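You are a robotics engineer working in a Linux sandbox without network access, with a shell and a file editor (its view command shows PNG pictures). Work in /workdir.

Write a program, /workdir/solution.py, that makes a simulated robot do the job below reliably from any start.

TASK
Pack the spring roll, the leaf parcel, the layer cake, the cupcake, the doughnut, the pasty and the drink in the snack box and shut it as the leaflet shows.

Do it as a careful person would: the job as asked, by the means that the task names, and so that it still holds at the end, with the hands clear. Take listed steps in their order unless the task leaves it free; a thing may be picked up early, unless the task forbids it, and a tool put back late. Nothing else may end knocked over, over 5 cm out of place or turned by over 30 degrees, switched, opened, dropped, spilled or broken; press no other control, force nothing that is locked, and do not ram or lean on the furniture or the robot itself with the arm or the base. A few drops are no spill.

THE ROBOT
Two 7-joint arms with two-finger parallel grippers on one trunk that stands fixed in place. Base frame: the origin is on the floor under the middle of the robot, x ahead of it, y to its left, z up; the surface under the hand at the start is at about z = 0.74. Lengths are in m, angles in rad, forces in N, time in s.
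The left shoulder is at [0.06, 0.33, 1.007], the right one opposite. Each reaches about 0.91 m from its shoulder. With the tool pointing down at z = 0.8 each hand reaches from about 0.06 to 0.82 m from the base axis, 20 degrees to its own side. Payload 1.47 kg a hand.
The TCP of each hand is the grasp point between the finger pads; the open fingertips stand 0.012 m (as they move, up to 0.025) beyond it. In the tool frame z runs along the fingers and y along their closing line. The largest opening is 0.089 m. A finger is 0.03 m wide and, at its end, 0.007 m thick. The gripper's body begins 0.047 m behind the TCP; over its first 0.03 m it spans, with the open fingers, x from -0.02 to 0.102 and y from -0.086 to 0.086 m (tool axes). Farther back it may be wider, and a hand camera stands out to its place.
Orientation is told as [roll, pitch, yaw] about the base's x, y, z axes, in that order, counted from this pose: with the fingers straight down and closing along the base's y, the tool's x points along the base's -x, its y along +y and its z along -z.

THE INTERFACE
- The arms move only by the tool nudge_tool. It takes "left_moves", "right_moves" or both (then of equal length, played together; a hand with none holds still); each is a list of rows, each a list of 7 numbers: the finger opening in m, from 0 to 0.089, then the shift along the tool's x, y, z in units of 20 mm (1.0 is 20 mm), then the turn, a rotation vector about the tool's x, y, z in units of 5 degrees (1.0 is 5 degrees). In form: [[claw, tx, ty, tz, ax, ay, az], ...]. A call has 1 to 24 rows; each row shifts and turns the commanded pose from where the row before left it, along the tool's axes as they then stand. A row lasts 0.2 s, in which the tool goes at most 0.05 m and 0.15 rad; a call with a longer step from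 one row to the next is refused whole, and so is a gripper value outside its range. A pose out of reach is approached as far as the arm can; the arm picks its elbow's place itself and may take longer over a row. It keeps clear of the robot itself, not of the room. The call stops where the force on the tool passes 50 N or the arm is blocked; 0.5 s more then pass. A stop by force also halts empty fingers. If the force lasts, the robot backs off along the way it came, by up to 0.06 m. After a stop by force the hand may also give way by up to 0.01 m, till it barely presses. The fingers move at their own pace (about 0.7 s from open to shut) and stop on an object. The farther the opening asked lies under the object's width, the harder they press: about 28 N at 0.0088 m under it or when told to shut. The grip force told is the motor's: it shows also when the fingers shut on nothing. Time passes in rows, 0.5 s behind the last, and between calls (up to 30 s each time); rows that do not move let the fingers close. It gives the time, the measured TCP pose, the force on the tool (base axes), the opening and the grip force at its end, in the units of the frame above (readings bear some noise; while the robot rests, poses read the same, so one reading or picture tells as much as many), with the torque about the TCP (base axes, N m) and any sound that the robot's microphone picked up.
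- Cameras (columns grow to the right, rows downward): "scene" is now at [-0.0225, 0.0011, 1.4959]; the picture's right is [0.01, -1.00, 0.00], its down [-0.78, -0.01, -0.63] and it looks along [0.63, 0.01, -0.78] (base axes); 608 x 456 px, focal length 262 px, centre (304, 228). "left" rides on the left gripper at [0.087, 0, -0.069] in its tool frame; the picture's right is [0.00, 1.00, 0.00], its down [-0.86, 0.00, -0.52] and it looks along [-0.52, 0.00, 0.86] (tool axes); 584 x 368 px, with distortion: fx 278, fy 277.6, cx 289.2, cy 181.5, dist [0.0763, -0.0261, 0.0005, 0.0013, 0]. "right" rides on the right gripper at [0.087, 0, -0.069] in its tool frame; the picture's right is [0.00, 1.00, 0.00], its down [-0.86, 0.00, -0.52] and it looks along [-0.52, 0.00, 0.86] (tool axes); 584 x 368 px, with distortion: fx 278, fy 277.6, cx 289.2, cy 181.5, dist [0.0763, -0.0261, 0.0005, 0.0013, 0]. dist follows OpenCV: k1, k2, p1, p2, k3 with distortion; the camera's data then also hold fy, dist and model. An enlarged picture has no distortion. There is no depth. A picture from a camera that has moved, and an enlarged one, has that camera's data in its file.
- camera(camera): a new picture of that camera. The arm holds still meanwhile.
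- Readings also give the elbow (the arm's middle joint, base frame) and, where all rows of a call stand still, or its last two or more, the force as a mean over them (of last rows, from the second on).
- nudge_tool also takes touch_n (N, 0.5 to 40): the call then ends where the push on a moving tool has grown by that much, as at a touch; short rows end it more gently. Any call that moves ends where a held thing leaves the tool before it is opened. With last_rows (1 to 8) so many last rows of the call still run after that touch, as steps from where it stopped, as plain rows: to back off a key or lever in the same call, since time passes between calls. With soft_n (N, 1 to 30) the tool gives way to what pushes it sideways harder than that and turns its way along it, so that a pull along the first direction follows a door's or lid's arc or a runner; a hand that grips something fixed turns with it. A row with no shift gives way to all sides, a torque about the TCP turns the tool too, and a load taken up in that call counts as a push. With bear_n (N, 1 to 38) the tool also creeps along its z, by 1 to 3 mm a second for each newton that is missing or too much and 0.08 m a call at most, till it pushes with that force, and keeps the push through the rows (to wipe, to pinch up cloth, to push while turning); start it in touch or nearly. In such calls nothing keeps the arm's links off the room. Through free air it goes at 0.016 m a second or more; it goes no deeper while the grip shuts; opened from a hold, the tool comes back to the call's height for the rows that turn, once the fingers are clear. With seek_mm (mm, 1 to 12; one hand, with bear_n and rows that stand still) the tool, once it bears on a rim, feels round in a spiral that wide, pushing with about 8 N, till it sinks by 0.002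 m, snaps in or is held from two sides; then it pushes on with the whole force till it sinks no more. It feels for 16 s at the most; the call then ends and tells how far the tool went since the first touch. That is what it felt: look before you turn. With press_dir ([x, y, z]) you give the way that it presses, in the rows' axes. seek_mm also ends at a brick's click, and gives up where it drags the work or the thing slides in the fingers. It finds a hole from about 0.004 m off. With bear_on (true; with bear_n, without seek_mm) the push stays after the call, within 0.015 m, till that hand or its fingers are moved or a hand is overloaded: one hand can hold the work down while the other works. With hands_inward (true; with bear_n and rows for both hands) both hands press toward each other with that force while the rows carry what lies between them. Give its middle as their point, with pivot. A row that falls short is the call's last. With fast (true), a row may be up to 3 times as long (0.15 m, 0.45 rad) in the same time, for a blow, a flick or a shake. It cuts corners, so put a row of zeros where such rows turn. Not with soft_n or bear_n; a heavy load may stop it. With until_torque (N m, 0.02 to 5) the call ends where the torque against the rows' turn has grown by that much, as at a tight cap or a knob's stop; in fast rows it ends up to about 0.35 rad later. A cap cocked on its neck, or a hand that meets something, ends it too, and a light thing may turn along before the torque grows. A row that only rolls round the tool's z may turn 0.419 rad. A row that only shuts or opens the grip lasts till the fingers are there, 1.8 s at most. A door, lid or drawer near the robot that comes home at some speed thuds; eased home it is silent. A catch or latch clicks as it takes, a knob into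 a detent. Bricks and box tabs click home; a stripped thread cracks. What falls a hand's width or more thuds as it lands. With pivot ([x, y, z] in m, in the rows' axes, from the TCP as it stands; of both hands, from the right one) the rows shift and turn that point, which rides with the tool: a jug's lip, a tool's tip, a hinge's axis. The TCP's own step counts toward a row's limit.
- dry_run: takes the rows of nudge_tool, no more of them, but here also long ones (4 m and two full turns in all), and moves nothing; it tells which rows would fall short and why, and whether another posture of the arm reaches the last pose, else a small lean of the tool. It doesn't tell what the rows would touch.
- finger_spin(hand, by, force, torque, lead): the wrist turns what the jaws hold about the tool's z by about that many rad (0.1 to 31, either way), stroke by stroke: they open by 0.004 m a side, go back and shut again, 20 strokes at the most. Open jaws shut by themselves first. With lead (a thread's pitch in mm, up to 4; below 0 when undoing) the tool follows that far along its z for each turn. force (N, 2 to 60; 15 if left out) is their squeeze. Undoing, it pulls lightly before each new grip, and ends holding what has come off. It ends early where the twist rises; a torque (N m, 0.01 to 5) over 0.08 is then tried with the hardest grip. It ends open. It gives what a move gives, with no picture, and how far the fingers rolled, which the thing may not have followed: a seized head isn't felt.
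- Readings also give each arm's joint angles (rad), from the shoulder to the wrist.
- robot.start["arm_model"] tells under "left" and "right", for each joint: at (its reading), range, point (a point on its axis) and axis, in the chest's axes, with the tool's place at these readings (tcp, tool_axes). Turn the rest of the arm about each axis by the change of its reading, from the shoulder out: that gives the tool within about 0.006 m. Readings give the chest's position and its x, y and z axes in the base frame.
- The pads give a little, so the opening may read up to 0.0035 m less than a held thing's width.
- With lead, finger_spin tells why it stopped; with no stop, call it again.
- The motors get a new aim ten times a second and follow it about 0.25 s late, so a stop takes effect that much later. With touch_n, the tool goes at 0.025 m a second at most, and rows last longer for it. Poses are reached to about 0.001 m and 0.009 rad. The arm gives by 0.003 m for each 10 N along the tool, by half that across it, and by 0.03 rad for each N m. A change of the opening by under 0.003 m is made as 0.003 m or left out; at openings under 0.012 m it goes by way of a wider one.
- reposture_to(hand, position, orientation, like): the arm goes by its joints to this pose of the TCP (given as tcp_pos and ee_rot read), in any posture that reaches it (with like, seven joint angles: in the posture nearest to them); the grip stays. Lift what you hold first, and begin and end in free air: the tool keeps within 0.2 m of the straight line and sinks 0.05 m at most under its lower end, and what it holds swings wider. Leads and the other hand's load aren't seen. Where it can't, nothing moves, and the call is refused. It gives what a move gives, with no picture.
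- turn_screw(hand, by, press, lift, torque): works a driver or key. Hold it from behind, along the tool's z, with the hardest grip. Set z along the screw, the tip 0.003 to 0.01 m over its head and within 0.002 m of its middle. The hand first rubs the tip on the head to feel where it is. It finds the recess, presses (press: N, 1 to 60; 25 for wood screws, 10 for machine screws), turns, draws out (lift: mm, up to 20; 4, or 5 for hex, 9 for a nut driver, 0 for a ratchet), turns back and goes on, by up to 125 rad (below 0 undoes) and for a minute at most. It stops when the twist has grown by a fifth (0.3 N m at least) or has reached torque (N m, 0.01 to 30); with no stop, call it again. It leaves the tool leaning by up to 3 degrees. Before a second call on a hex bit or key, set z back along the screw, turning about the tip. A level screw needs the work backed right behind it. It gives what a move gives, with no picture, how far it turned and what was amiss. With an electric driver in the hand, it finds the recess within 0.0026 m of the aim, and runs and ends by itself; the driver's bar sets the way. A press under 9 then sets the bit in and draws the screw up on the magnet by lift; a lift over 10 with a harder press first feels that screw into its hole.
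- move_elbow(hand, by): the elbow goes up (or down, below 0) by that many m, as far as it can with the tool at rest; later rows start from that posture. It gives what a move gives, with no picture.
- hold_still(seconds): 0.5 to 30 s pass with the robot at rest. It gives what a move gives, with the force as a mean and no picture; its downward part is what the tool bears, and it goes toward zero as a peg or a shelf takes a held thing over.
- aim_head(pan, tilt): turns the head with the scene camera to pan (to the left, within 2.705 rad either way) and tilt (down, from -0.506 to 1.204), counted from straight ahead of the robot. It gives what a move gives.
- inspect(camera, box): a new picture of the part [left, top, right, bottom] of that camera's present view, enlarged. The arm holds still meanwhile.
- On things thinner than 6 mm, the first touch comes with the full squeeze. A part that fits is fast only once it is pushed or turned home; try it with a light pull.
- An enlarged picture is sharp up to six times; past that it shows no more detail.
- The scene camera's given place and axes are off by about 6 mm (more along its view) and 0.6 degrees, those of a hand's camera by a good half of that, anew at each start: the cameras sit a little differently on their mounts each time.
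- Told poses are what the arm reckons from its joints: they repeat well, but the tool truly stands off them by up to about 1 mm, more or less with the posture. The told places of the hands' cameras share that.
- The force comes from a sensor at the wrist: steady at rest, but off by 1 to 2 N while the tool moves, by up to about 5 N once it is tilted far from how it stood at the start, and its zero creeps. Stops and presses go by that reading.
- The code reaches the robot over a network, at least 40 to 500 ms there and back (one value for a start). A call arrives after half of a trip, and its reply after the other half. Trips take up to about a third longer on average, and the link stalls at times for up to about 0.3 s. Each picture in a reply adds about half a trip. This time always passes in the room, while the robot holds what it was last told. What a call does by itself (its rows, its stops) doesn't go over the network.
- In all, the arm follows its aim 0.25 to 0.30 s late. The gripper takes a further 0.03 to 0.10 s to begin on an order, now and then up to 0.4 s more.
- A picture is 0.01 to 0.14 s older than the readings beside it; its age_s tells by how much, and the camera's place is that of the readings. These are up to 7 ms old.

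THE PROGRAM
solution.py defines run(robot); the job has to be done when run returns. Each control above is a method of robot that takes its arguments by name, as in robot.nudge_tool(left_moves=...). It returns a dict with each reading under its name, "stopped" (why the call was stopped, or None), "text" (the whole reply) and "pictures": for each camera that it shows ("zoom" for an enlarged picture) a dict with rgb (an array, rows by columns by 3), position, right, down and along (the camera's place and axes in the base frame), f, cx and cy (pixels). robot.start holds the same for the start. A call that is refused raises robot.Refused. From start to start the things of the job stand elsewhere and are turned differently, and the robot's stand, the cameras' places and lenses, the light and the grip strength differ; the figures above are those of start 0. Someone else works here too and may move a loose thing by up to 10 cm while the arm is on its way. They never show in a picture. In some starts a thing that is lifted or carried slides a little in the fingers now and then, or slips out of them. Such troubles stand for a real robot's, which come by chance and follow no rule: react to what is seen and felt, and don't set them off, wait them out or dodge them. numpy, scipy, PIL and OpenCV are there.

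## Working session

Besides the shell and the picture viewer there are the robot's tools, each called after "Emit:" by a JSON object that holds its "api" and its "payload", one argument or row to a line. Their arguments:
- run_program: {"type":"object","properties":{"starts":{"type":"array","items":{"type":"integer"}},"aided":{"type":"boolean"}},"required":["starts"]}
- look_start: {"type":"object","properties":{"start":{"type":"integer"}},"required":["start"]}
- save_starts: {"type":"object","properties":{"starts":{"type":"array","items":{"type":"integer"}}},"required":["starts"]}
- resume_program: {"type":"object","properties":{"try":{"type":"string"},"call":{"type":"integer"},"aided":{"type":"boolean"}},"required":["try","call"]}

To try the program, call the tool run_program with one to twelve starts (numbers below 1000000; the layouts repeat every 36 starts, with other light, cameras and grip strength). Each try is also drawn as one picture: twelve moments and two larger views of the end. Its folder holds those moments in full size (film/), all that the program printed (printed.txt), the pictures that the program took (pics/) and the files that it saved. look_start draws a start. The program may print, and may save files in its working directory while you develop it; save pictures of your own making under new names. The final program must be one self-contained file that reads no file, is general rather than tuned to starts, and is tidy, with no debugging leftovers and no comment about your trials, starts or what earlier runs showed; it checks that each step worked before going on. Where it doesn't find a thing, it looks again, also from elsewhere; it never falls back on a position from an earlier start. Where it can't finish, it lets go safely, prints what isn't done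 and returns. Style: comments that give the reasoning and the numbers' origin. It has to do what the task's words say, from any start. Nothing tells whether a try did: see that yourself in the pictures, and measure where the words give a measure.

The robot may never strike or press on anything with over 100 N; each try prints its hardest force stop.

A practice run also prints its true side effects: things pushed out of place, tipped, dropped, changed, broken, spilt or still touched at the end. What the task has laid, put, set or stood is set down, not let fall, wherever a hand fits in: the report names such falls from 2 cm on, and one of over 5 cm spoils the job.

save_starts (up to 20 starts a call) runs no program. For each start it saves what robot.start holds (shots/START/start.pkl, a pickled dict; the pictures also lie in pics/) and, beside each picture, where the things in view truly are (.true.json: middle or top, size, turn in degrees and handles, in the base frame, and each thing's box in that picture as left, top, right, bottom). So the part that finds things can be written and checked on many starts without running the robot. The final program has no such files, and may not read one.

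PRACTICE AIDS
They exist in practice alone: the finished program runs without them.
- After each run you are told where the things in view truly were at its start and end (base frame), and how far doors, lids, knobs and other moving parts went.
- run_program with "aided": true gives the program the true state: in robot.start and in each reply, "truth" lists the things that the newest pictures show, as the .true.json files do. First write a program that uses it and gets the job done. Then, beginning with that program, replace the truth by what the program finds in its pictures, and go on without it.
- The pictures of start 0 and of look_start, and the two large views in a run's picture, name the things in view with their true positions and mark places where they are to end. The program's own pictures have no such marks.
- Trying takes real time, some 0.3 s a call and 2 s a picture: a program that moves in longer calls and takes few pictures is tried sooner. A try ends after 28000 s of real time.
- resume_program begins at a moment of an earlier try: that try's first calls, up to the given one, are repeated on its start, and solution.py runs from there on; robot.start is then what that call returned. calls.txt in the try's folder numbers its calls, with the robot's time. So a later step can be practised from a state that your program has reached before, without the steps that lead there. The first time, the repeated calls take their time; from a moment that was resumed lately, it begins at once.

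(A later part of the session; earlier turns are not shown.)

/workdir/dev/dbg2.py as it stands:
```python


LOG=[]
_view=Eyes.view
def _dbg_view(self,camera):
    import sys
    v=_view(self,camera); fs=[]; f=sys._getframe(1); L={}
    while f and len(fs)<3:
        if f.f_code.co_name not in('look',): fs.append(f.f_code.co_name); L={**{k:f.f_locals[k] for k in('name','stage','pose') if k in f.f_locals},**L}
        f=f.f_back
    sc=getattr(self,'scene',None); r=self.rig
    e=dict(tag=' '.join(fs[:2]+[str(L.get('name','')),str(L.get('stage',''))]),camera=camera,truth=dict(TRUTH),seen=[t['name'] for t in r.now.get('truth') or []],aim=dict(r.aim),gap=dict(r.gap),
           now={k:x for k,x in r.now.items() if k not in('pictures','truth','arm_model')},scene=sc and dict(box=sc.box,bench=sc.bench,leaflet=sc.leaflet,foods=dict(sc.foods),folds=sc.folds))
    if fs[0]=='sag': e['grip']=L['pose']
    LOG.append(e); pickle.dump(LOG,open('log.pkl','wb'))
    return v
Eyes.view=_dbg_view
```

Emit:
{"api": "run_program", "payload": {
  "starts": [47,48,49,50,51,52],
  "aided": true
}}

```text
start 47: the program ran to its end; ended at 595 s after 340 calls; force stops 0; side effects: snack rice broken; picture: runs/044_start47/film.png
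truly, at the start (base frame, m): spring roll middle [0.652, -0.159, 0.753], turned -1.0 degrees; snack box inside top [0.559, 0.01, 0.742], turned -90.0 degrees; layer cake middle [0.453, -0.19, 0.752], turned 73.0 degrees; cupcake middle [0.517, 0.246, 0.759], turned 90.0 degrees; doughnut middle [0.661, 0.288, 0.751], turned 175.0 degrees; drink middle [0.703, 0.109, 0.76], turned -176.0 degrees; snack box middle [0.555, 0.01, 0.741], turned -90.0 degrees; snack box left lid wing middle [0.628, 0.135, 0.886], turned to 0.0 degrees (shut 90.0, open 0.0); snack box right lid wing middle [0.629, -0.114, 0.886], turned to 0.0 degrees (shut 90.0, open 0.0); snack box right wall top middle [0.555, -0.094, 0.811], turned to 90.0 degrees (shut 90.0, open 0.0); snack box right front ear middle [0.515, -0.093, 0.774], turned to 89.6 degrees (shut 90.0, open 0.0); snack box tuck flap middle [0.629, 0.01, 0.988], turned to 0.0 degrees (shut 90.0, open 0.0); snack box right outer wall middle [0.555, -0.096, 0.776], turned to 89.6 degrees (shut 90.0, open 0.0); snack box right inner wall middle [0.555, -0.091, 0.776], turned to 90.0 degrees (shut 90.0, open 0.0); snack box left wall top middle [0.555, 0.114, 0.811], turned to 90.0 degrees (shut 90.0, open 0.0); snack box lid middle [0.629, 0.01, 0.883], turned to 0.0 degrees (shut 90.0, open 0.0)
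truly, at the end (base frame, m): spring roll middle [0.457, 0.128, 0.755], turned 1.0 degrees; snack box inside top [0.478, 0.053, 0.742], turned -89.0 degrees; leaf parcel middle [0.799, -0.062, 0.752], turned 72.0 degrees; layer cake middle [0.453, -0.19, 0.752], turned 73.0 degrees; cupcake middle [0.517, 0.246, 0.759], turned 90.0 degrees; doughnut middle [0.661, 0.288, 0.751], turned 175.0 degrees; pasty middle [0.675, -0.029, 0.75], turned -95.0 degrees; drink middle [0.703, 0.109, 0.76], turned -176.0 degrees; snack box middle [0.474, 0.053, 0.741], turned -89.0 degrees; snack box right lid wing middle [0.549, -0.071, 0.886], turned to -0.0 degrees (shut 90.0, open 0.0); snack box lid middle [0.547, 0.054, 0.883], turned to -0.1 degrees (shut 90.0, open 0.0); snack box tuck flap middle [0.548, 0.054, 0.988], turned to -0.0 degrees (shut 90.0, open 0.0); snack box back wall middle [0.547, 0.054, 0.776], turned to 90.0 degrees (shut 90.0, open 0.0); snack box right wall top middle [0.475, -0.051, 0.811], turned to 90.0 degrees (shut 90.0, open 0.0); snack box right outer wall middle [0.475, -0.053, 0.776], turned to 89.7 degrees (shut 90.0, open 0.0); snack box right inner wall middle [0.475, -0.048, 0.776], turned to 90.4 degrees (shut 90.0, open 0.0)
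truly, parts that move: snack box left lid wing turns from 90 (shut) to 0 (open) degrees: 0 at the start, 0 to 0 on the way, 0 at the end; snack box right lid wing turns from 90 (shut) to 0 (open) degrees: 0 at the start, 0 to 0 on the way, -0 at the end; snack box right wall top turns from 90 (shut) to 0 (open) degrees: 90 at the start, 90 to 90.1 on the way, 90 at the end; snack box right front ear turns from 90 (shut) to 0 (open) degrees: 89.6 at the start, 89.6 to 89.7 on the way, 89.6 at the end; snack box tuck flap turns from 90 (shut) to 0 (open) degrees: 0 at the start, 0 to 0 on the way, -0 at the end; snack box right outer wall turns from 90 (shut) to 0 (open) degrees: 89.6 at the start, 89.6 to 89.9 on the way, 89.7 at the end; snack box right inner wall turns from 90 (shut) to 0 (open) degrees: 90 at the start, 90 to 90.4 on the way, 90.4 at the end; snack box left wall top turns from 90 (shut) to 0 (open) degrees: 90 at the start, 90 to 90 on the way, 90 at the end
leaflet [ 0.198 -0.349] -5.0 0.28
survey t29 box [0. 3.] spri 5 leaf 3 laye 2 cupc 1 doug 1 past 5 drin 3
spring roll room [-0.04  0.04] []
sprin r 0.7 0.0 ok s p t113
leaf  r 3.2 0.9 aside
   gap 29.1 w 30.8 4.7 4.5
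   on lifting None
leaf  r 5.0 2.6 aside
   on lifting None
leaf  r 3.4 1.1 aside
   on lifting None
leaf  r 3.5 1.1 aside
   on lifting None
leaf  r 3.7 1.1 aside
   on lifting None
leaf  r 3.6 1.1 aside
   on lifting None
leaf  r 5.0 2.6 aside
   on lifting None
leaf  r 3.4 1.1 aside
   gap 28.2 w 28.8 1.0 1.0
   on lifting None
leaf  r 3.8 1.1 aside
   gap 28.2 w 28.8 0.8 1.7
   on lifting None
leaf  r 4.1 1.1 aside
   gap 28.2 w 28.0 3.6 4.0
   on lifting None
leaf parcel room [-0.08  0.04] []
leaf  r 5.0 2.5 aside
   on lifting None
Stopped, as the leaf parcel didn't get into the box. Not packed: leaf parcel, layer cake, cupcake, doughnut, pasty, drink. The box isn't shut.

start 48: the program ran to its end; ended at 606 s after 331 calls; force stops 0; side effects: none; picture: runs/044_start48/film.png
truly, at the start (base frame, m): spring roll middle [0.682, -0.132, 0.753], turned -74.0 degrees; snack box inside top [0.559, -0.04, 0.742], turned -90.0 degrees; leaf parcel middle [0.633, -0.256, 0.752], turned 156.0 degrees; layer cake middle [0.403, -0.065, 0.752], turned -6.0 degrees; cupcake middle [0.668, 0.188, 0.759], turned 178.0 degrees; doughnut middle [0.487, 0.165, 0.751], turned -44.0 degrees; pasty middle [0.45, 0.281, 0.75], turned 20.0 degrees; snack box middle [0.555, -0.04, 0.741], turned -90.0 degrees; snack box right lid wing middle [0.629, -0.164, 0.886], turned to 0.0 degrees (shut 90.0, open 0.0); snack box right wall top middle [0.555, -0.144, 0.811], turned to 90.0 degrees (shut 90.0, open 0.0); snack box tuck flap middle [0.629, -0.04, 0.988], turned to 0.0 degrees (shut 90.0, open 0.0); snack box right outer wall middle [0.555, -0.146, 0.776], turned to 89.6 degrees (shut 90.0, open 0.0); snack box right inner wall middle [0.555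, -0.141, 0.776], turned to 90.0 degrees (shut 90.0, open 0.0); snack box right back ear middle [0.595, -0.143, 0.774], turned to 89.6 degrees (shut 90.0, open 0.0); snack box lid middle [0.629, -0.04, 0.883], turned to 0.0 degrees (shut 90.0, open 0.0); snack box left lid wing middle [0.628, 0.085, 0.886], turned to 0.0 degrees (shut 90.0, open 0.0)
truly, at the end (base frame, m): spring roll middle [0.546, 0.033, 0.755], turned 178.0 degrees; doughnut middle [0.603, -0.013, 0.753], turned -116.0 degrees; pasty middle [0.534, -0.02, 0.752], turned -1.0 degrees; snack box middle [0.561, -0.039, 0.741], turned -91.0 degrees; short teal divider middle [0.485, 0.455, 0.768], turned -90.0 degrees; long white divider middle [0.525, 0.455, 0.768], turned -90.0 degrees; snack box right front ear middle [0.519, -0.142, 0.775], turned to 89.6 degrees (shut 90.0, open 0.0); snack box right wall top middle [0.559, -0.143, 0.811], turned to 90.7 degrees (shut 90.0, open 0.0); divider rack middle [0.525, 0.455, 0.75], turned -90.0 degrees; long white divider middle [0.565, 0.455, 0.768], turned -90.0 degrees; snack box right lid wing middle [0.557, -0.137, 0.783], turned to 88.6 degrees (shut 90.0, open 0.0); snack box right outer wall middle [0.559, -0.145, 0.776], turned to 89.6 degrees (shut 90.0, open 0.0); snack box left wall top middle [0.563, 0.064, 0.811], turned to 89.8 degrees (shut 90.0, open 0.0); snack box tuck flap middle [0.489, -0.038, 0.778], turned to 90.4 degrees (shut 90.0, open 0.0); snack box front wall middle [0.487, -0.038, 0.776], turned to 89.2 degrees (shut 90.0, open 0.0); snack box lid middle [0.561, -0.039, 0.81], turned to 89.3 degrees (shut 90.0, open 0.0)
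truly, parts that move: snack box right lid wing turns from 90 (shut) to 0 (open) degrees: 0 at the start, -0.1 to 94.9 on the way, 88.6 at the end; snack box right wall top turns from 90 (shut) to 0 (open) degrees: 90 at the start, 90 to 90.9 on the way, 90.7 at the end; snack box tuck flap turns from 90 (shut) to 0 (open) degrees: 0 at the start, 0 to 125 on the way, 90.4 at the end; snack box right outer wall turns from 90 (shut) to 0 (open) degrees: 89.6 at the start, 89.6 to 89.9 on the way, 89.6 at the end; snack box right inner wall turns from 90 (shut) to 0 (open) degrees: 90 at the start, 89.2 to 90.1 on the way, 89.2 at the end; snack box right back ear turns from 90 (shut) to 0 (open) degrees: 89.6 at the start, 89.6 to 89.6 on the way, 89.6 at the end; snack box lid turns from 90 (shut) to 0 (open) degrees: 0 at the start, -0.1 to 89.3 on the way, 89.3 at the end; snack box left lid wing turns from 90 (shut) to 0 (open) degrees: 0 at the start, -0.3 to 94 on the way, 89 at the end
leaflet [ 0.22  -0.379] -0.3 0.32
survey t33 box [1. 0.] spri 1 leaf 3 laye 6 cupc 4 doug 1 past 2 drin 1
spring roll room [-0.04  0.04] []
sprin r 1.4 0.4 ok s p t123
leaf  r 0.7 0.0 ok s p p t200
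layer r 0.8 0.0 ok s p 2,1/-6 t259
cupca l 0.7 0.0 ok s p t322
dough l 0.9 0.0 ok   moved at stage 2 False 0.0
dough l 0.9 0.0 ok s p t390
pasty l 1.5 0.4 ok s t430
drink room [-0.12  0.04] []
drink r 0.8 0.2 ok s 10,-2/0 t502
shut 0.79 0.85 0.78 0.73
All seven are in the box, and it is shut.

start 49: the program ran to its end; ended at 559 s after 309 calls; force stops 0; side effects: none; picture: runs/044_start49/film.png
truly, at the start (base frame, m): spring roll middle [0.371, -0.185, 0.753], turned 52.0 degrees; snack box inside top [0.559, -0.04, 0.742], turned -90.0 degrees; leaf parcel middle [0.332, -0.297, 0.752], turned -12.0 degrees; layer cake middle [0.569, -0.237, 0.752], turned -27.0 degrees; cupcake middle [0.602, 0.13, 0.759], turned -55.0 degrees; doughnut middle [0.708, 0.122, 0.751], turned -118.0 degrees; pasty middle [0.51, 0.17, 0.75], turned -20.0 degrees; drink middle [0.748, 0.289, 0.76], turned 67.0 degrees; snack box middle [0.555, -0.04, 0.741], turned -90.0 degrees; snack box tuck flap middle [0.629, -0.04, 0.988], turned to 0.0 degrees (shut 90.0, open 0.0); snack box right lid wing middle [0.629, -0.164, 0.886], turned to 0.0 degrees (shut 90.0, open 0.0); snack box right wall top middle [0.555, -0.144, 0.811], turned to 90.0 degrees (shut 90.0, open 0.0); snack box lid middle [0.629, -0.04, 0.883], turned to 0.0 degrees (shut 90.0, open 0.0); snack box right front ear middle [0.515, -0.143, 0.774], turned to 89.6 degrees (shut 90.0, open 0.0); snack box right inner wall middle [0.555, -0.141, 0.776], turned to 90.0 degrees (shut 90.0, open 0.0); snack box right outer wall middle [0.555, -0.146, 0.776], turned to 89.6 degrees (shut 90.0, open 0.0)
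truly, at the end (base frame, m): spring roll middle [0.532, 0.038, 0.755], turned -179.0 degrees; snack box inside top [0.555, -0.039, 0.742], turned -91.0 degrees; doughnut middle [0.592, -0.013, 0.753], turned 92.0 degrees; pasty middle [0.522, -0.02, 0.752], turned 179.0 degrees; snack box middle [0.551, -0.039, 0.741], turned -91.0 degrees; short teal divider middle [0.485, 0.455, 0.768], turned -90.0 degrees; long white divider middle [0.525, 0.455, 0.768], turned -90.0 degrees; snack box right wall top middle [0.549, -0.142, 0.811], turned to 89.8 degrees (shut 90.0, open 0.0); snack box right front ear middle [0.508, -0.141, 0.775], turned to 89.6 degrees (shut 90.0, open 0.0); divider rack middle [0.525, 0.455, 0.75], turned -90.0 degrees; long white divider middle [0.565, 0.455, 0.768], turned -90.0 degrees; snack box right lid wing middle [0.547, -0.136, 0.782], turned to 89.0 degrees (shut 90.0, open 0.0); snack box right outer wall middle [0.549, -0.145, 0.776], turned to 89.6 degrees (shut 90.0, open 0.0); snack box left wall top middle [0.552, 0.065, 0.811], turned to 89.8 degrees (shut 90.0, open 0.0); snack box front wall middle [0.477, -0.037, 0.776], turned to 89.1 degrees (shut 90.0, open 0.0); snack box tuck flap middle [0.479, -0.037, 0.776], turned to 89.6 degrees (shut 90.0, open 0.0)
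truly, parts that move: snack box tuck flap turns from 90 (shut) to 0 (open) degrees: 0 at the start, 0 to 126.4 on the way, 89.6 at the end; snack box right lid wing turns from 90 (shut) to 0 (open) degrees: 0 at the start, -0.2 to 94.4 on the way, 89 at the end; snack box right wall top turns from 90 (shut) to 0 (open) degrees: 90 at the start, 89.7 to 90 on the way, 89.8 at the end; snack box lid turns from 90 (shut) to 0 (open) degrees: 0 at the start, 0 to 90.1 on the way, 90.1 at the end; snack box right front ear turns from 90 (shut) to 0 (open) degrees: 89.6 at the start, 89.6 to 89.6 on the way, 89.6 at the end; snack box right inner wall turns from 90 (shut) to 0 (open) degrees: 90 at the start, 89.8 to 90 on the way, 89.8 at the end; snack box right outer wall turns from 90 (shut) to 0 (open) degrees: 89.6 at the start, 89.6 to 89.6 on the way, 89.6 at the end; snack box left lid wing turns from 90 (shut) to 0 (open) degrees: 0 at the start, 0 to 94.4 on the way, 89 at the end
leaflet [ 0.15  -0.351] 9.1 0.31
survey t16 box [-1.  3.] spri 2 leaf 7 laye 3 cupc 4 doug 1 past 1 drin 1
sprin r 0.8 0.0 ok s p t74
leaf  r 0.8 0.0 ok s p p t142
layer r 1.0 0.2 ok s p t198
cupca l 2.5 0.6 aside
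   moved at stage 2 False 0.0
cupca l 2.5 0.6 aside
cupca l 0.7 0.0 ok s p t313
dough l 1.2 0.0 ok s p t380
pasty l 1.0 0.0 ok s t421
drink l 0.4 0.0 ok room 3 s -12,-3/0 t466
shut 0.90 0.87 0.75 0.66
All seven are in the box, and it is shut.

start 50: the program ran to its end; ended at 630 s after 339 calls; force stops 0; side effects: none; picture: runs/044_start50/film.png
truly, at the start (base frame, m): spring roll middle [0.564, -0.224, 0.753], turned -157.0 degrees; snack box inside top [0.609, -0.04, 0.742], turned -90.0 degrees; layer cake middle [0.771, 0.087, 0.752], turned -167.0 degrees; cupcake middle [0.419, -0.019, 0.759], turned -90.0 degrees; doughnut middle [0.532, 0.232, 0.751], turned 73.0 degrees; pasty middle [0.532, 0.139, 0.75], turned 13.0 degrees; drink middle [0.711, 0.18, 0.76], turned -148.0 degrees; snack box middle [0.605, -0.04, 0.741], turned -90.0 degrees; snack box tuck flap middle [0.679, -0.04, 0.988], turned to 0.0 degrees (shut 90.0, open 0.0); snack box left lid wing middle [0.679, 0.085, 0.886], turned to 0.0 degrees (shut 90.0, open 0.0); snack box front wall middle [0.531, -0.04, 0.776], turned to 90.0 degrees (shut 90.0, open 0.0); snack box left wall top middle [0.605, 0.064, 0.811], turned to 90.0 degrees (shut 90.0, open 0.0); snack box right wall top middle [0.605, -0.144, 0.811], turned to 90.0 degrees (shut 90.0, open 0.0); snack box right lid wing middle [0.679, -0.165, 0.886], turned to 0.0 degrees (shut 90.0, open 0.0); snack box lid middle [0.679, -0.04, 0.883], turned to 0.0 degrees (shut 90.0, open 0.0); snack box left outer wall middle [0.605, 0.066, 0.776], turned to 89.6 degrees (shut 90.0, open 0.0)
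truly, at the end (base frame, m): spring roll middle [0.589, 0.031, 0.755], turned -1.0 degrees; doughnut middle [0.646, -0.016, 0.753], turned -29.0 degrees; pasty middle [0.577, -0.024, 0.752], turned 0.0 degrees; snack box middle [0.604, -0.045, 0.741], turned -90.0 degrees; short teal divider middle [0.535, 0.455, 0.768], turned -90.0 degrees; long white divider middle [0.575, 0.455, 0.768], turned -90.0 degrees; snack box right wall top middle [0.604, -0.148, 0.811], turned to 89.8 degrees (shut 90.0, open 0.0); divider rack middle [0.575, 0.455, 0.75], turned -90.0 degrees; long white divider middle [0.615, 0.455, 0.768], turned -90.0 degrees; snack box front wall middle [0.53, -0.045, 0.776], turned to 89.2 degrees (shut 90.0, open 0.0); snack box tuck flap middle [0.532, -0.045, 0.776], turned to 89.8 degrees (shut 90.0, open 0.0); snack box left wall top middle [0.604, 0.059, 0.811], turned to 90.1 degrees (shut 90.0, open 0.0); snack box lid middle [0.603, -0.045, 0.81], turned to 89.9 degrees (shut 90.0, open 0.0); snack box left lid wing middle [0.601, 0.053, 0.783], turned to 88.7 degrees (shut 90.0, open 0.0); snack box left outer wall middle [0.604, 0.061, 0.776], turned to 89.6 degrees (shut 90.0, open 0.0)
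truly, parts that move: snack box tuck flap turns from 90 (shut) to 0 (open) degrees: 0 at the start, 0 to 126.5 on the way, 89.8 at the end; snack box left lid wing turns from 90 (shut) to 0 (open) degrees: 0 at the start, -0.3 to 94.1 on the way, 88.7 at the end; snack box front wall turns from 90 (shut) to 0 (open) degrees: 90 at the start, 89.2 to 90 on the way, 89.2 at the end; snack box left wall top turns from 90 (shut) to 0 (open) degrees: 90 at the start, 89.9 to 90.4 on the way, 90.1 at the end; snack box right wall top turns from 90 (shut) to 0 (open) degrees: 90 at the start, 89.8 to 90.1 on the way, 89.8 at the end; snack box right lid wing turns from 90 (shut) to 0 (open) degrees: 0 at the start, -0.4 to 94.8 on the way, 88.9 at the end; snack box lid turns from 90 (shut) to 0 (open) degrees: 0 at the start, -0.5 to 89.9 on the way, 89.9 at the end; snack box left outer wall turns from 90 (shut) to 0 (open) degrees: 89.6 at the start, 89.6 to 89.7 on the way, 89.6 at the end
leaflet [ 0.16  -0.283] -3.4 0.33
survey t29 box [-1. -8.] spri 3 leaf 7 laye 17 cupc 4 doug 3 past 2 drin 3
sprin r 1.4 0.2 ok   moved at stage 1 False 0.0
sprin r 0.9 0.0 ok s true+[4. 2.] p box+[4. 2.] t108
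leaf parcel room [-0.08 -0.12] []
leaf  l 2.5 0.4 aside
leaf  l 0.8 0.0 ok s p p t248
layer l 1.0 0.2 ok s p t315
cupca r 0.7 0.0 ok s box+[3. 3.] p -4,-4/0 t372
dough l 0.9 0.0 ok s p t427
pasty l 0.9 0.0 ok s t470
drink l 0.4 0.0 ok room 3 s 6,0/0 t516
shut 0.65 0.86 0.77 0.59
All seven are in the box, and it is shut.

start 51: the program ran to its end; ended at 646 s after 383 calls; force stops 0; side effects: none; picture: runs/044_start51/film.png
truly, at the start (base frame, m): spring roll middle [0.669, -0.115, 0.753], turned 126.0 degrees; snack box inside top [0.609, 0.06, 0.742], turned -90.0 degrees; leaf parcel middle [0.523, -0.123, 0.752], turned -34.0 degrees; layer cake middle [0.745, -0.162, 0.752], turned -98.0 degrees; doughnut middle [0.534, 0.333, 0.751], turned -4.0 degrees; pasty middle [0.774, 0.202, 0.75], turned 155.0 degrees; drink middle [0.821, 0.307, 0.76], turned -59.0 degrees; snack box middle [0.605, 0.06, 0.741], turned -90.0 degrees; snack box left lid wing middle [0.678, 0.185, 0.886], turned to 0.0 degrees (shut 90.0, open 0.0); snack box left wall top middle [0.605, 0.164, 0.811], turned to 90.0 degrees (shut 90.0, open 0.0); snack box left front ear middle [0.565, 0.164, 0.774], turned to 89.6 degrees (shut 90.0, open 0.0); snack box tuck flap middle [0.678, 0.06, 0.988], turned to 0.0 degrees (shut 90.0, open 0.0); snack box left outer wall middle [0.605, 0.166, 0.776], turned to 89.6 degrees (shut 90.0, open 0.0); snack box left inner wall middle [0.605, 0.161, 0.776], turned to 90.0 degrees (shut 90.0, open 0.0); snack box lid middle [0.678, 0.06, 0.883], turned to 0.0 degrees (shut 90.0, open 0.0); snack box front wall middle [0.531, 0.06, 0.776], turned to 90.0 degrees (shut 90.0, open 0.0)
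truly, at the end (base frame, m): spring roll middle [0.594, 0.132, 0.755], turned -2.0 degrees; doughnut middle [0.65, 0.083, 0.753], turned -62.0 degrees; pasty middle [0.581, 0.077, 0.752], turned 179.0 degrees; snack box middle [0.608, 0.058, 0.741], turned -91.0 degrees; snack box left wall top middle [0.61, 0.161, 0.811], turned to 90.1 degrees (shut 90.0, open 0.0); snack box left lid wing middle [0.607, 0.156, 0.783], turned to 88.6 degrees (shut 90.0, open 0.0); snack box left outer wall middle [0.61, 0.164, 0.776], turned to 89.6 degrees (shut 90.0, open 0.0); snack box left inner wall middle [0.61, 0.159, 0.776], turned to 89.8 degrees (shut 90.0, open 0.0); snack box front wall middle [0.534, 0.059, 0.776], turned to 89.2 degrees (shut 90.0, open 0.0); snack box tuck flap middle [0.536, 0.059, 0.776], turned to 89.8 degrees (shut 90.0, open 0.0); snack box lid middle [0.608, 0.058, 0.81], turned to 89.9 degrees (shut 90.0, open 0.0); divider rack middle [0.575, 0.555, 0.75], turned -90.0 degrees; snack box right wall top middle [0.606, -0.046, 0.811], turned to 90.0 degrees (shut 90.0, open 0.0); long white divider middle [0.615, 0.555, 0.768], turned -90.0 degrees
truly, parts that move: snack box left lid wing turns from 90 (shut) to 0 (open) degrees: 0 at the start, -0.4 to 94.2 on the way, 88.6 at the end; snack box left wall top turns from 90 (shut) to 0 (open) degrees: 90 at the start, 90 to 90.3 on the way, 90.1 at the end; snack box left front ear turns from 90 (shut) to 0 (open) degrees: 89.6 at the start, 89.6 to 89.7 on the way, 89.6 at the end; snack box tuck flap turns from 90 (shut) to 0 (open) degrees: 0 at the start, 0 to 127.2 on the way, 89.8 at the end; snack box left outer wall turns from 90 (shut) to 0 (open) degrees: 89.6 at the start,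 89.6 to 90 on the way, 89.6 at the end; snack box left inner wall turns from 90 (shut) to 0 (open) degrees: 90 at the start, 89.8 to 90.2 on the way, 89.8 at the end; snack box lid turns from 90 (shut) to 0 (open) degrees: 0 at the start, -0.4 to 89.9 on the way, 89.9 at the end; snack box front wall turns from 90 (shut) to 0 (open) degrees: 90 at the start, 89.2 to 90 on the way, 89.2 at the end
leaflet [ 0.212 -0.354] 1.1 0.42
survey t76 box [ 2. -0.] spri 1 leaf 3 laye 1 cupc 2 doug 3 past 3 drin 2
spring roll room [-0.08  0.  ] []
sprin r 0.8 0.0 ok s p t154
leaf  r 1.0 0.0 ok s p p t215
layer r 0.8 0.0 ok s p t268
cupcake room [-0.16 -0.08] []
cupca l 2.6 0.6 aside
cupca l 0.7 0.0 ok s p t378
dough l 0.9 0.0 ok   gap 49.5 w 49.2 5.4 1.5
 s p t432
pasty l 1.2 0.2 ok   gap 30.6 w 31.5 17.6 2.0
 s 0,-4/6 t481
drink l 2.1 0.4 aside
   moved at stage 1 True 0.05
drink l 0.6 0.2 ok s 3,-4/0 t537
shut 0.87 0.87 0.78 0.74
All seven are in the box, and it is shut.

start 52: the program ran to its end; ended at 642 s after 391 calls; force stops 0; side effects: none; picture: runs/044_start52/film.png
truly, at the start (base frame, m): snack box inside top [0.559, -0.04, 0.742], turned -90.0 degrees; leaf parcel middle [0.417, -0.215, 0.752], turned -145.0 degrees; layer cake middle [0.628, -0.324, 0.752], turned -144.0 degrees; cupcake middle [0.707, 0.077, 0.759], turned 96.0 degrees; doughnut middle [0.814, 0.117, 0.751], turned -142.0 degrees; pasty middle [0.545, 0.195, 0.75], turned -22.0 degrees; drink middle [0.382, 0.247, 0.76], turned -5.0 degrees; snack box middle [0.555, -0.04, 0.741], turned -90.0 degrees; snack box left lid wing middle [0.628, 0.085, 0.886], turned to 0.0 degrees (shut 90.0, open 0.0); snack box left wall top middle [0.555, 0.064, 0.811], turned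 to 90.0 degrees (shut 90.0, open 0.0); snack box left outer wall middle [0.555, 0.066, 0.776], turned to 89.6 degrees (shut 90.0, open 0.0); snack box left inner wall middle [0.555, 0.061, 0.776], turned to 90.0 degrees (shut 90.0, open 0.0); snack box tuck flap middle [0.629, -0.04, 0.988], turned to 0.0 degrees (shut 90.0, open 0.0); snack box right lid wing middle [0.629, -0.164, 0.886], turned to 0.0 degrees (shut 90.0, open 0.0); snack box lid middle [0.629, -0.04, 0.883], turned to 0.0 degrees (shut 90.0, open 0.0); snack box right wall top middle [0.555, -0.144, 0.811], turned to 90.0 degrees (shut 90.0, open 0.0)
truly, at the end (base frame, m): spring roll middle [0.503, 0.025, 0.755], turned 6.0 degrees; doughnut middle [0.577, -0.009, 0.753], turned -161.0 degrees; pasty middle [0.507, -0.029, 0.752], turned 180.0 degrees; snack box middle [0.535, -0.036, 0.741], turned -90.0 degrees; snack box lid middle [0.536, -0.036, 0.822], turned to 80.3 degrees (shut 90.0, open 0.0); snack box tuck flap middle [0.464, -0.036, 0.801], turned to 97.7 degrees (shut 90.0, open 0.0); snack box left wall top middle [0.535, 0.068, 0.811], turned to 89.7 degrees (shut 90.0, open 0.0); snack box right wall top middle [0.535, -0.139, 0.811], turned to 90.5 degrees (shut 90.0, open 0.0); snack box front wall middle [0.461, -0.036, 0.776], turned to 89.2 degrees (shut 90.0, open 0.0); snack box left lid wing middle [0.529, 0.062, 0.796], turned to 89.0 degrees (shut 90.0, open 0.0); snack box right lid wing middle [0.529, -0.134, 0.796], turned to 88.6 degrees (shut 90.0, open 0.0); snack box left inner wall middle [0.535, 0.065, 0.776], turned to 89.7 degrees (shut 90.0, open 0.0); snack box right inner wall middle [0.535, -0.137, 0.776], turned to 89.4 degrees (shut 90.0, open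 0.0); snack box left outer wall middle [0.535, 0.07, 0.776], turned to 89.6 degrees (shut 90.0, open 0.0); snack box right outer wall middle [0.535, -0.142, 0.776], turned to 89.6 degrees (shut 90.0, open 0.0); snack box back wall middle [0.608, -0.036, 0.776], turned to 91.0 degrees (shut 90.0, open 0.0)
truly, parts that move: snack box left lid wing turns from 90 (shut) to 0 (open) degrees: 0 at the start, 0 to 94.5 on the way, 89 at the end; snack box left wall top turns from 90 (shut) to 0 (open) degrees: 90 at the start, 89.7 to 90 on the way, 89.7 at the end; snack box left outer wall turns from 90 (shut) to 0 (open) degrees: 89.6 at the start, 89.6 to 89.6 on the way, 89.6 at the end; snack box left inner wall turns from 90 (shut) to 0 (open) degrees: 90 at the start, 89.7 to 90 on the way, 89.7 at the end; snack box tuck flap turns from 90 (shut) to 0 (open) degrees: 0 at the start, 0 to 127.5 on the way, 97.7 at the end; snack box right lid wing turns from 90 (shut) to 0 (open) degrees: 0 at the start, 0 to 94.3 on the way, 88.6 at the end; snack box lid turns from 90 (shut) to 0 (open) degrees: 0 at the start, 0 to 81.3 on the way, 80.3 at the end; snack box right wall top turns from 90 (shut) to 0 (open) degrees: 90 at the start, 90 to 90.7 on the way, 90.5 at the end
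leaflet [ 0.198 -0.366] 1.5 0.29
survey t27 box [1. 1.] spri 1 leaf 0 laye 3 cupc 2 doug 2 past 2 drin 10
spring roll room [-0.16  0.04] []
sprin r 4.7 2.6 aside
sprin r 0.7 0.0 ok   on lifting None
sprin r 0.7 0.0 ok   !! t=147 heard: thud, thu
   lost on the way
 s -17,-15/6 TILT 180 t153
  no push [0.042, 0.008, -0.006, -0.003]
leaf  r 1.0 0.0 ok s p p t232
layer r 0.8 0.0 ok s p t285
cupca l 0.7 0.0 ok s p t342
dough l 2.6 0.4 aside
   moved at stage 1 True 0.069
dough l 1.1 0.2 ok s -2,-10/0 p t412
pasty l 0.9 0.0 ok   moved at stage 2 True 0.003
pasty l 0.9 0.0 ok s -1,-13/2 t467
 s -16,-12/6 TILT 180 t467
  no push [0.041, 0.007, -0.006, -0.003]
 s 4,2/1 true+[-4. -0.] t467
 s t467
 s t467
 s -4,1/0 t467
 s -1,-13/2 t467
drink l 0.5 0.0 ok room -2   sag 0.0 over 0.028
 s -17,-7/0 t516
shut 0.05 0.06 0.78 0.92
shut 0.24 0.23 0.72 0.86
Stopped, as the lid doesn't lie flush with its wings and flap inside. Not packed: nothing. The box isn't shut.
```

```bash
cd /workdir/dev; ls; wc -l p*.py dbg*.py; cat mk.sh; ls /workdir/runs | tail -20
```

```text
all.sh
data.py
dbg.py
dbg2.py
e1.py
e10.py
e11.py
e12.py
e13.py
e14.py
e15.py
e16.py
e17.py
e2.py
e3.py
e4.py
e5.py
e6.py
e7.py
e8.py
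e9.py
fake.py
geo.py
kin0.py
l0.pkl
l1.pkl
lay.py
leaflets.pkl
lib0.py
lib1.py
mk.sh
o1.txt
o2.txt
old2_p7.py
old_p6.py
old_p7.py
p0_core.py
p1_rig.py
p2_see.py
p3_things.py
p4_plan.py
p5_eyes.py
p5_eyes_aided.py
p5a_food.py
p6_pack.py
p6a_grasps.py
p7_shut.py
res.py
rims.pkl
rows.pkl
samples.pkl
st.py
state.py
t1.py
t10.py
t11.py
t12.py
t13.py
t14.py
t15.py
t16.py
t17.py
t18.py
t19.py
t2.py
t20.py
t21.py
t3.py
t4.py
t5.py
t6.py
t7.py
t8.py
t9.py
util.py
v1.py
v10.py
v11.py
v12.py
v13.py
v14.py
v15.py
v16.py
v17.py
v18.py
v19.py
v2.py
v20.py
v21.py
v22.py
v23.py
v24.py
v25.py
v3.py
v4.py
v5.py
v6.py
v7.py
v8.py
v9.py
  164 p0_core.py
   86 p1_rig.py
  109 p2_see.py
   70 p3_things.py
  193 p4_plan.py
  157 p5_eyes.py
   57 p5_eyes_aided.py
   99 p5a_food.py
  464 p6_pack.py
   19 p6a_grasps.py
  193 p7_shut.py
   51 dbg.py
   17 dbg2.py
 1679 total
#!/bin/bash
cd /workdir/dev; cat p0_core.py p1_rig.py p2_see.py p3_things.py p4_plan.py dbg.py p5a_food.py p5_eyes.py dbg2.py p6_pack.py p7_shut.py "$@" > ../solution.py; python3 -m pyflakes ../solution.py 2>/dev/null | head; python3 -c "import ast;ast.parse(open('/workdir/solution.py').read())"
036_start40
036_start46
037_start36
037_start37
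037_start41
037_start42
037_start43
037_start44
038_start43
039_start43
040_start43
041_start43
042_start43
043_start43
044_start47
044_start48
044_start49
044_start50
044_start51
044_start52
```

```bash
cd /workdir/dev; cat p0_core.py p1_rig.py
```

```text
from collections import namedtuple
from copy import copy
from itertools import chain, islice, product

import cv2
import numpy as np
from scipy.optimize import least_squares
from scipy.spatial.transform import Rotation

DEG = np.pi / 180
HANDS = ("left", "right")
SIDE = {"left": 1, "right": -1}
OTHER = {"left": "right", "right": "left"}
TABLE = 0.74


# ---------------------------------------------------------------- poses (4 x 4 matrices, stackable)

def shift(x=0.0, y=0.0, z=0.0):
    T = np.eye(4)
    T[:3, 3] = x, y, z
    return T


def turn(x=0.0, y=0.0, z=0.0):
    """A turn by this rotation vector."""
    T = np.eye(4)
    T[:3, :3] = Rotation.from_rotvec([x, y, z]).as_matrix()
    return T


def inverse(T):
    return np.linalg.inv(T)


def apply(T, points):
    return np.asarray(points) @ np.swapaxes(T[..., :3, :3], -1, -2) + T[..., None, :3, 3]


def rotvec(T):
    return Rotation.from_matrix(T[..., :3, :3]).as_rotvec()


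def blend(A, B, s):
    """The pose at share s of the straight way from A to B."""
    T = A @ turn(*s * rotvec(inverse(A) @ B))
    T[:3, 3] = A[:3, 3] + s * (B[:3, 3] - A[:3, 3])
    return T


def heading(T):
    return np.arctan2(T[1, 0], T[0, 0])


def apart(A, B):
    return np.linalg.norm(A[:3, 3] - B[:3, 3])


def wrap(angle, period=2 * np.pi):
    return (angle + period / 2) % period - period / 2


DOWN = np.diag([-1.0, 1.0, -1.0, 1.0])  # fingers down, closing along y, camera toward the robot
CAMERA = shift(.087, 0, -.0693) @ turn(y=-np.arcsin(.5165)) @ turn(z=90 * DEG)  # in tool axes, as the task gives it


# ---------------------------------------------------------------- the robot's shape and joints

def tip_depth(gap):
    """How far the fingertips stand beyond the TCP: the fingers swing on links."""
    return np.interp(gap, [0, .03, .045, .06, .075, .089], [.024, .0248, .0233, .0208, .017, .012])


def hand_balls(gap):
    """Balls (x, y, z, radius; tool axes) that fill the gripper at this opening."""
    h, t = gap / 2, tip_depth(gap)
    a = np.interp(gap, [0, .03, .045, .06, .075, .089], [.85, .585, .45, .305, .155, 0])  # the links' swing
    knuckle = .035 + .053 * np.cos(a) - .021 * np.sin(a), -.091 + .053 * np.sin(a) + .021 * np.cos(a)
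    quarter = [(x, h + .0035, t - d, .0035) for x in (.004, .0125) for d in (.0035, .012)]
    quarter += [(.0125, h + .0035, t - .024, .0035), (.005, h + .007, t - .016, .007), (.009, h + .009, t - .032, .007),
                (.009, h + .011, t - .046, .007), (.008, h + .026, t - .061, .007), (.006, *knuckle, .008),
                (.006, (h + .026 + knuckle[0]) / 2, (t - .061 + knuckle[1]) / 2, .007),
                (.009, .031, -.068, .022), (.009, .031, -.115, .024)]
    balls = [(i * x, j * y, z, r) for x, y, z, r in quarter for i in (1, -1) for j in (1, -1)]
    balls += [(0, 0, -.077, .031), (.094, 0, -.084, .02), (.062, 0, -.11, .016), (-.04, 0, -.103, .025),
              (0, 0, -.16, .045), (0, 0, -.21, .047)]
    return np.array(balls)


class Arm:
    """One arm's joints as robot.start tells them. All methods take stacks of postures."""

    def __init__(self, model, chest, side):
        self.side = side
        self.at = np.array(model["at"])
        self.low, self.high = np.array(model["range"]).T
        self.point = np.array(model["point"]) + chest
        self.axis = np.array(model["axis"]) / np.linalg.norm(model["axis"], axis=1)[:, None]
        self.tool0 = shift(*(np.array(model["tcp"]) + chest))
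        self.tool0[:3, :3] = Rotation.from_matrix(np.transpose(model["tool_axes"])).as_matrix()
        self.twist = np.zeros((7, 4, 4))
        for S, p, a in zip(self.twist, self.point, self.axis):
            S[:3, :3], S[:3, 3] = np.cross(np.eye(3), a), np.cross(p, a)
        # Balls (link, centre, radius) along the upper arm, round the elbow and along the forearm.
        P, A = self.point, self.axis
        along = A[4] * np.sign(A[4] @ (P[4] - P[3]))
        self.balls = [(2, P[1] + s * (P[2] - P[1]), .06) for s in (.5, .8)]
        self.balls += [(3, P[3] + s * A[3], .055) for s in (-.065, 0, .065)]
        self.balls += [(4, P[4] - s * along, .05) for s in (0, .06, .12, .18, .24, .3)]
        self.balls += [(4, P[4] - s * along + b * A[5], .045) for s in (0, .07) for b in (-.05, .05)]
        self.balls += [(5, P[6] - .1 * self.tool0[:3, 2], .052)]

    def links(self, q):
        angle = (q - self.at)[..., None, None]
        T = np.eye(4) + np.sin(angle) * self.twist + (1 - np.cos(angle)) * (self.twist @ self.twist)
        for i in range(1, 7):
            T[..., i, :, :] = T[..., i - 1, :, :] @ T[..., i, :, :]
        return T

    def tool(self, q):
        return self.links(q)[..., 6, :, :] @ self.tool0

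    def follow(self, q, goal, steps=4, free=np.ones(7)):
        """Least joint motion from q to the tool pose goal, as the robot's own rows move.
        Gives the postures and whether each is on its goal and well inside the joints' ranges."""
        q = np.array(np.broadcast_to(q, goal.shape[:-2] + (7,)))
        for step in range(steps + 1):
            L = self.links(q)
            T = L[..., 6, :, :] @ self.tool0
            error = np.concatenate([goal[..., :3, 3] - T[..., :3, 3],
                                    rotvec(goal[..., :3, :3] @ np.swapaxes(T[..., :3, :3], -1, -2))], -1)
            if step == steps:
                break
            A = np.einsum("...kij,kj->...ki", L[..., :3, :3], self.axis)
            P = np.einsum("...kij,kj->...ki", L[..., :3, :3], self.point) + L[..., :3, 3]
            J = np.concatenate([np.cross(A, T[..., None, :3, 3] - P), A], -1) * free[:, None]
            dq = (J @ np.linalg.solve(np.swapaxes(J, -1, -2) @ J + 1e-5 * np.eye(6), error[..., None]))[..., 0]
            q += dq / np.maximum(1, np.abs(dq).max(-1, keepdims=True) / .5)
        return q, np.abs(error).max(-1) < 1e-3

    def sound(self, q):
        """Inside the joints' ranges, and the elbow bent enough that the tool can still go any way."""
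        return (np.minimum(q - self.low, self.high - q).min(-1) > .06) & (q[..., 3] > .72)

    def solve(self, goal, swivel):
        """Elbow-up postures for a stack of tool poses, with the third joint (the elbow's swivel) as given."""
        wrist = goal[:, :3, 3] - .247 * goal[:, :3, 2] - self.point[0]
        q = np.tile([0, .2, 0, 1.9, 0, 1.1, 0], (len(goal), 1))
        q[:, 0], q[:, 2] = np.arctan2(wrist[:, 1], wrist[:, 0]) * self.axis[0, 2], swivel
        free = np.array([1, 1, 0, 1, 1, 1, 1.])
        for _ in range(2):  # the last joint only rolls the tool: set it first, so that the wrist needn't flip
            rest = inverse(self.tool(q)) @ goal
            q[:, 6] += np.arctan2(rest[:, 1, 0] - rest[:, 0, 1], rest[:, 0, 0] + rest[:, 1, 1]) \
                * np.sign(self.axis[6] @ self.tool0[:3, 2])
            q, there = self.follow(q, goal, 6, free)
        q[:, [4, 6]] = wrap(q[:, [4, 6]])
        return q, there & self.sound(q)

    def shape(self, q, hand):
        """Centres and radii of the arm's balls and of hand (balls in tool axes)."""
        L = self.links(q)
        arm = [apply(L[..., link, :, :], [centre]) for link, centre, _ in self.balls]
        centres = np.concatenate(arm + [apply(L[..., 6, :, :] @ self.tool0, hand[:, :3])], -2)
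        return centres, np.r_[[b[2] for b in self.balls], hand[:, 3]]


class Rig:
    """The robot's calls, in terms of poses."""

    def __init__(self, robot):
        self.robot, self.now = robot, robot.start
        chest = np.array(robot.start["chest position"])
        self.arm = {h: Arm(robot.start["arm_model"][h], chest, SIDE[h]) for h in HANDS}
        self.aim = {h: self.pose(h) for h in HANDS}  # rows count from the commanded pose
        self.gap = {h: min(self.now[h + "_width"], .089) for h in HANDS}

    def pose(self, hand):
        T = shift(*self.now[hand + "_tcp_pos"])
        T[:3, :3] = Rotation.from_euler("xyz", self.now[hand + "_ee_rot"]).as_matrix()
        return T @ DOWN

    def joints(self, hand):
        return np.array(self.now[hand + "_joint angles"])

    def call(self, name, **arguments):
        reply = getattr(self.robot, name)(**arguments)
        self.now = {**self.now, **reply}
        return reply

    def arrived(self, reply, goals):
        """Books the commanded poses after a move and tells whether it ran to its end."""
        done = not reply["stopped"] and "out of reach" not in reply["text"]
        for hand, goal in goals.items():
            self.aim[hand] = goal if done else self.pose(hand)
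        return done

    def play(self, ways, **options):
        """ways: for each hand a list of (pose, opening), one a row."""
        for first in range(0, max(map(len, ways.values())), 24):
            moves, goals = {}, {}
            for hand, way in ways.items():
                rows, goals[hand] = [], self.aim[hand]
                for T, gap in way[first:first + 24]:
                    step = inverse(goals[hand]) @ T
                    rows.append([float(v) for v in (gap, *step[:3, 3] / .02, *rotvec(step) / (5 * DEG))])
                    goals[hand], self.gap[hand] = T, gap
                moves[hand + "_moves"] = rows
            if not self.arrived(self.call("nudge_tool", **moves, **options), goals):
                return False
        return True

    def line(self, start, goal, gap, step=.025):
        """Rows of a straight move; step is the way a row (0.2 s)."""
        count = max(np.linalg.norm(goal[:3, 3] - start[:3, 3]) / step,
                    np.linalg.norm(rotvec(inverse(start) @ goal)) / .12, 1)
        return [(blend(start, goal, s), gap) for s in np.linspace(0, 1, int(np.ceil(count)) + 1)[1:]]

    def follow(self, ways, **options):
        """Plays the rows to their end. A light hold flickers, and the call then ends as if the thing were lost:
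        the move goes on from the nearest row, and the next picture tells whether it is."""
        for _ in range(6):
            done = self.play(ways, **options)
            if done or "left the tool" not in self.now["text"]:
                break
            off = [[np.linalg.norm((T - self.aim[hand]) * [.1, .1, .1, 1]) for T, _ in way] for hand, way in ways.items()]
            ways = {hand: way[np.sum(off, 0).argmin():] for hand, way in ways.items()}
        return done

    def glide(self, hand, goal, step=.025, **options):
        return self.follow({hand: self.line(self.aim[hand], goal, self.gap[hand], step)}, **options)

    def fingers(self, **gaps):
        """Sets the openings. A call that tells of a loosened hold ends early, so it is given once more."""
        return any(self.play({h: [(self.aim[h], float(np.clip(gap, 0, .089)))] for h, gap in gaps.items()}) for _ in range(2))

    def grips(self, hand):
        """Whether the fingers press on something. In free air they read 0.3 N at most; single readings jump about."""
        return np.median([self.call("hold_still", seconds=.5)[hand + "_finger_force"] for _ in range(3)]) > .55

    def swing(self, hand, q, goal=None, halvings=2):
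        """Goes by the joints to posture q; goal is its exact tool pose. A long way that is refused is halved."""
        goal = self.arm[hand].tool(q) if goal is None else goal
        angles = Rotation.from_matrix((goal @ DOWN)[:3, :3]).as_euler("xyz")
        try:
            reply = self.call("reposture_to", hand=hand, position=goal[:3, 3].tolist(),
                              orientation=angles.tolist(), like=q.tolist())
        except self.robot.Refused:
            return halvings > 0 and self.swing(hand, (self.joints(hand) + q) / 2, None, halvings - 1) \
                and self.swing(hand, q, goal, halvings - 1)
        return self.arrived(reply, {hand: goal})
```

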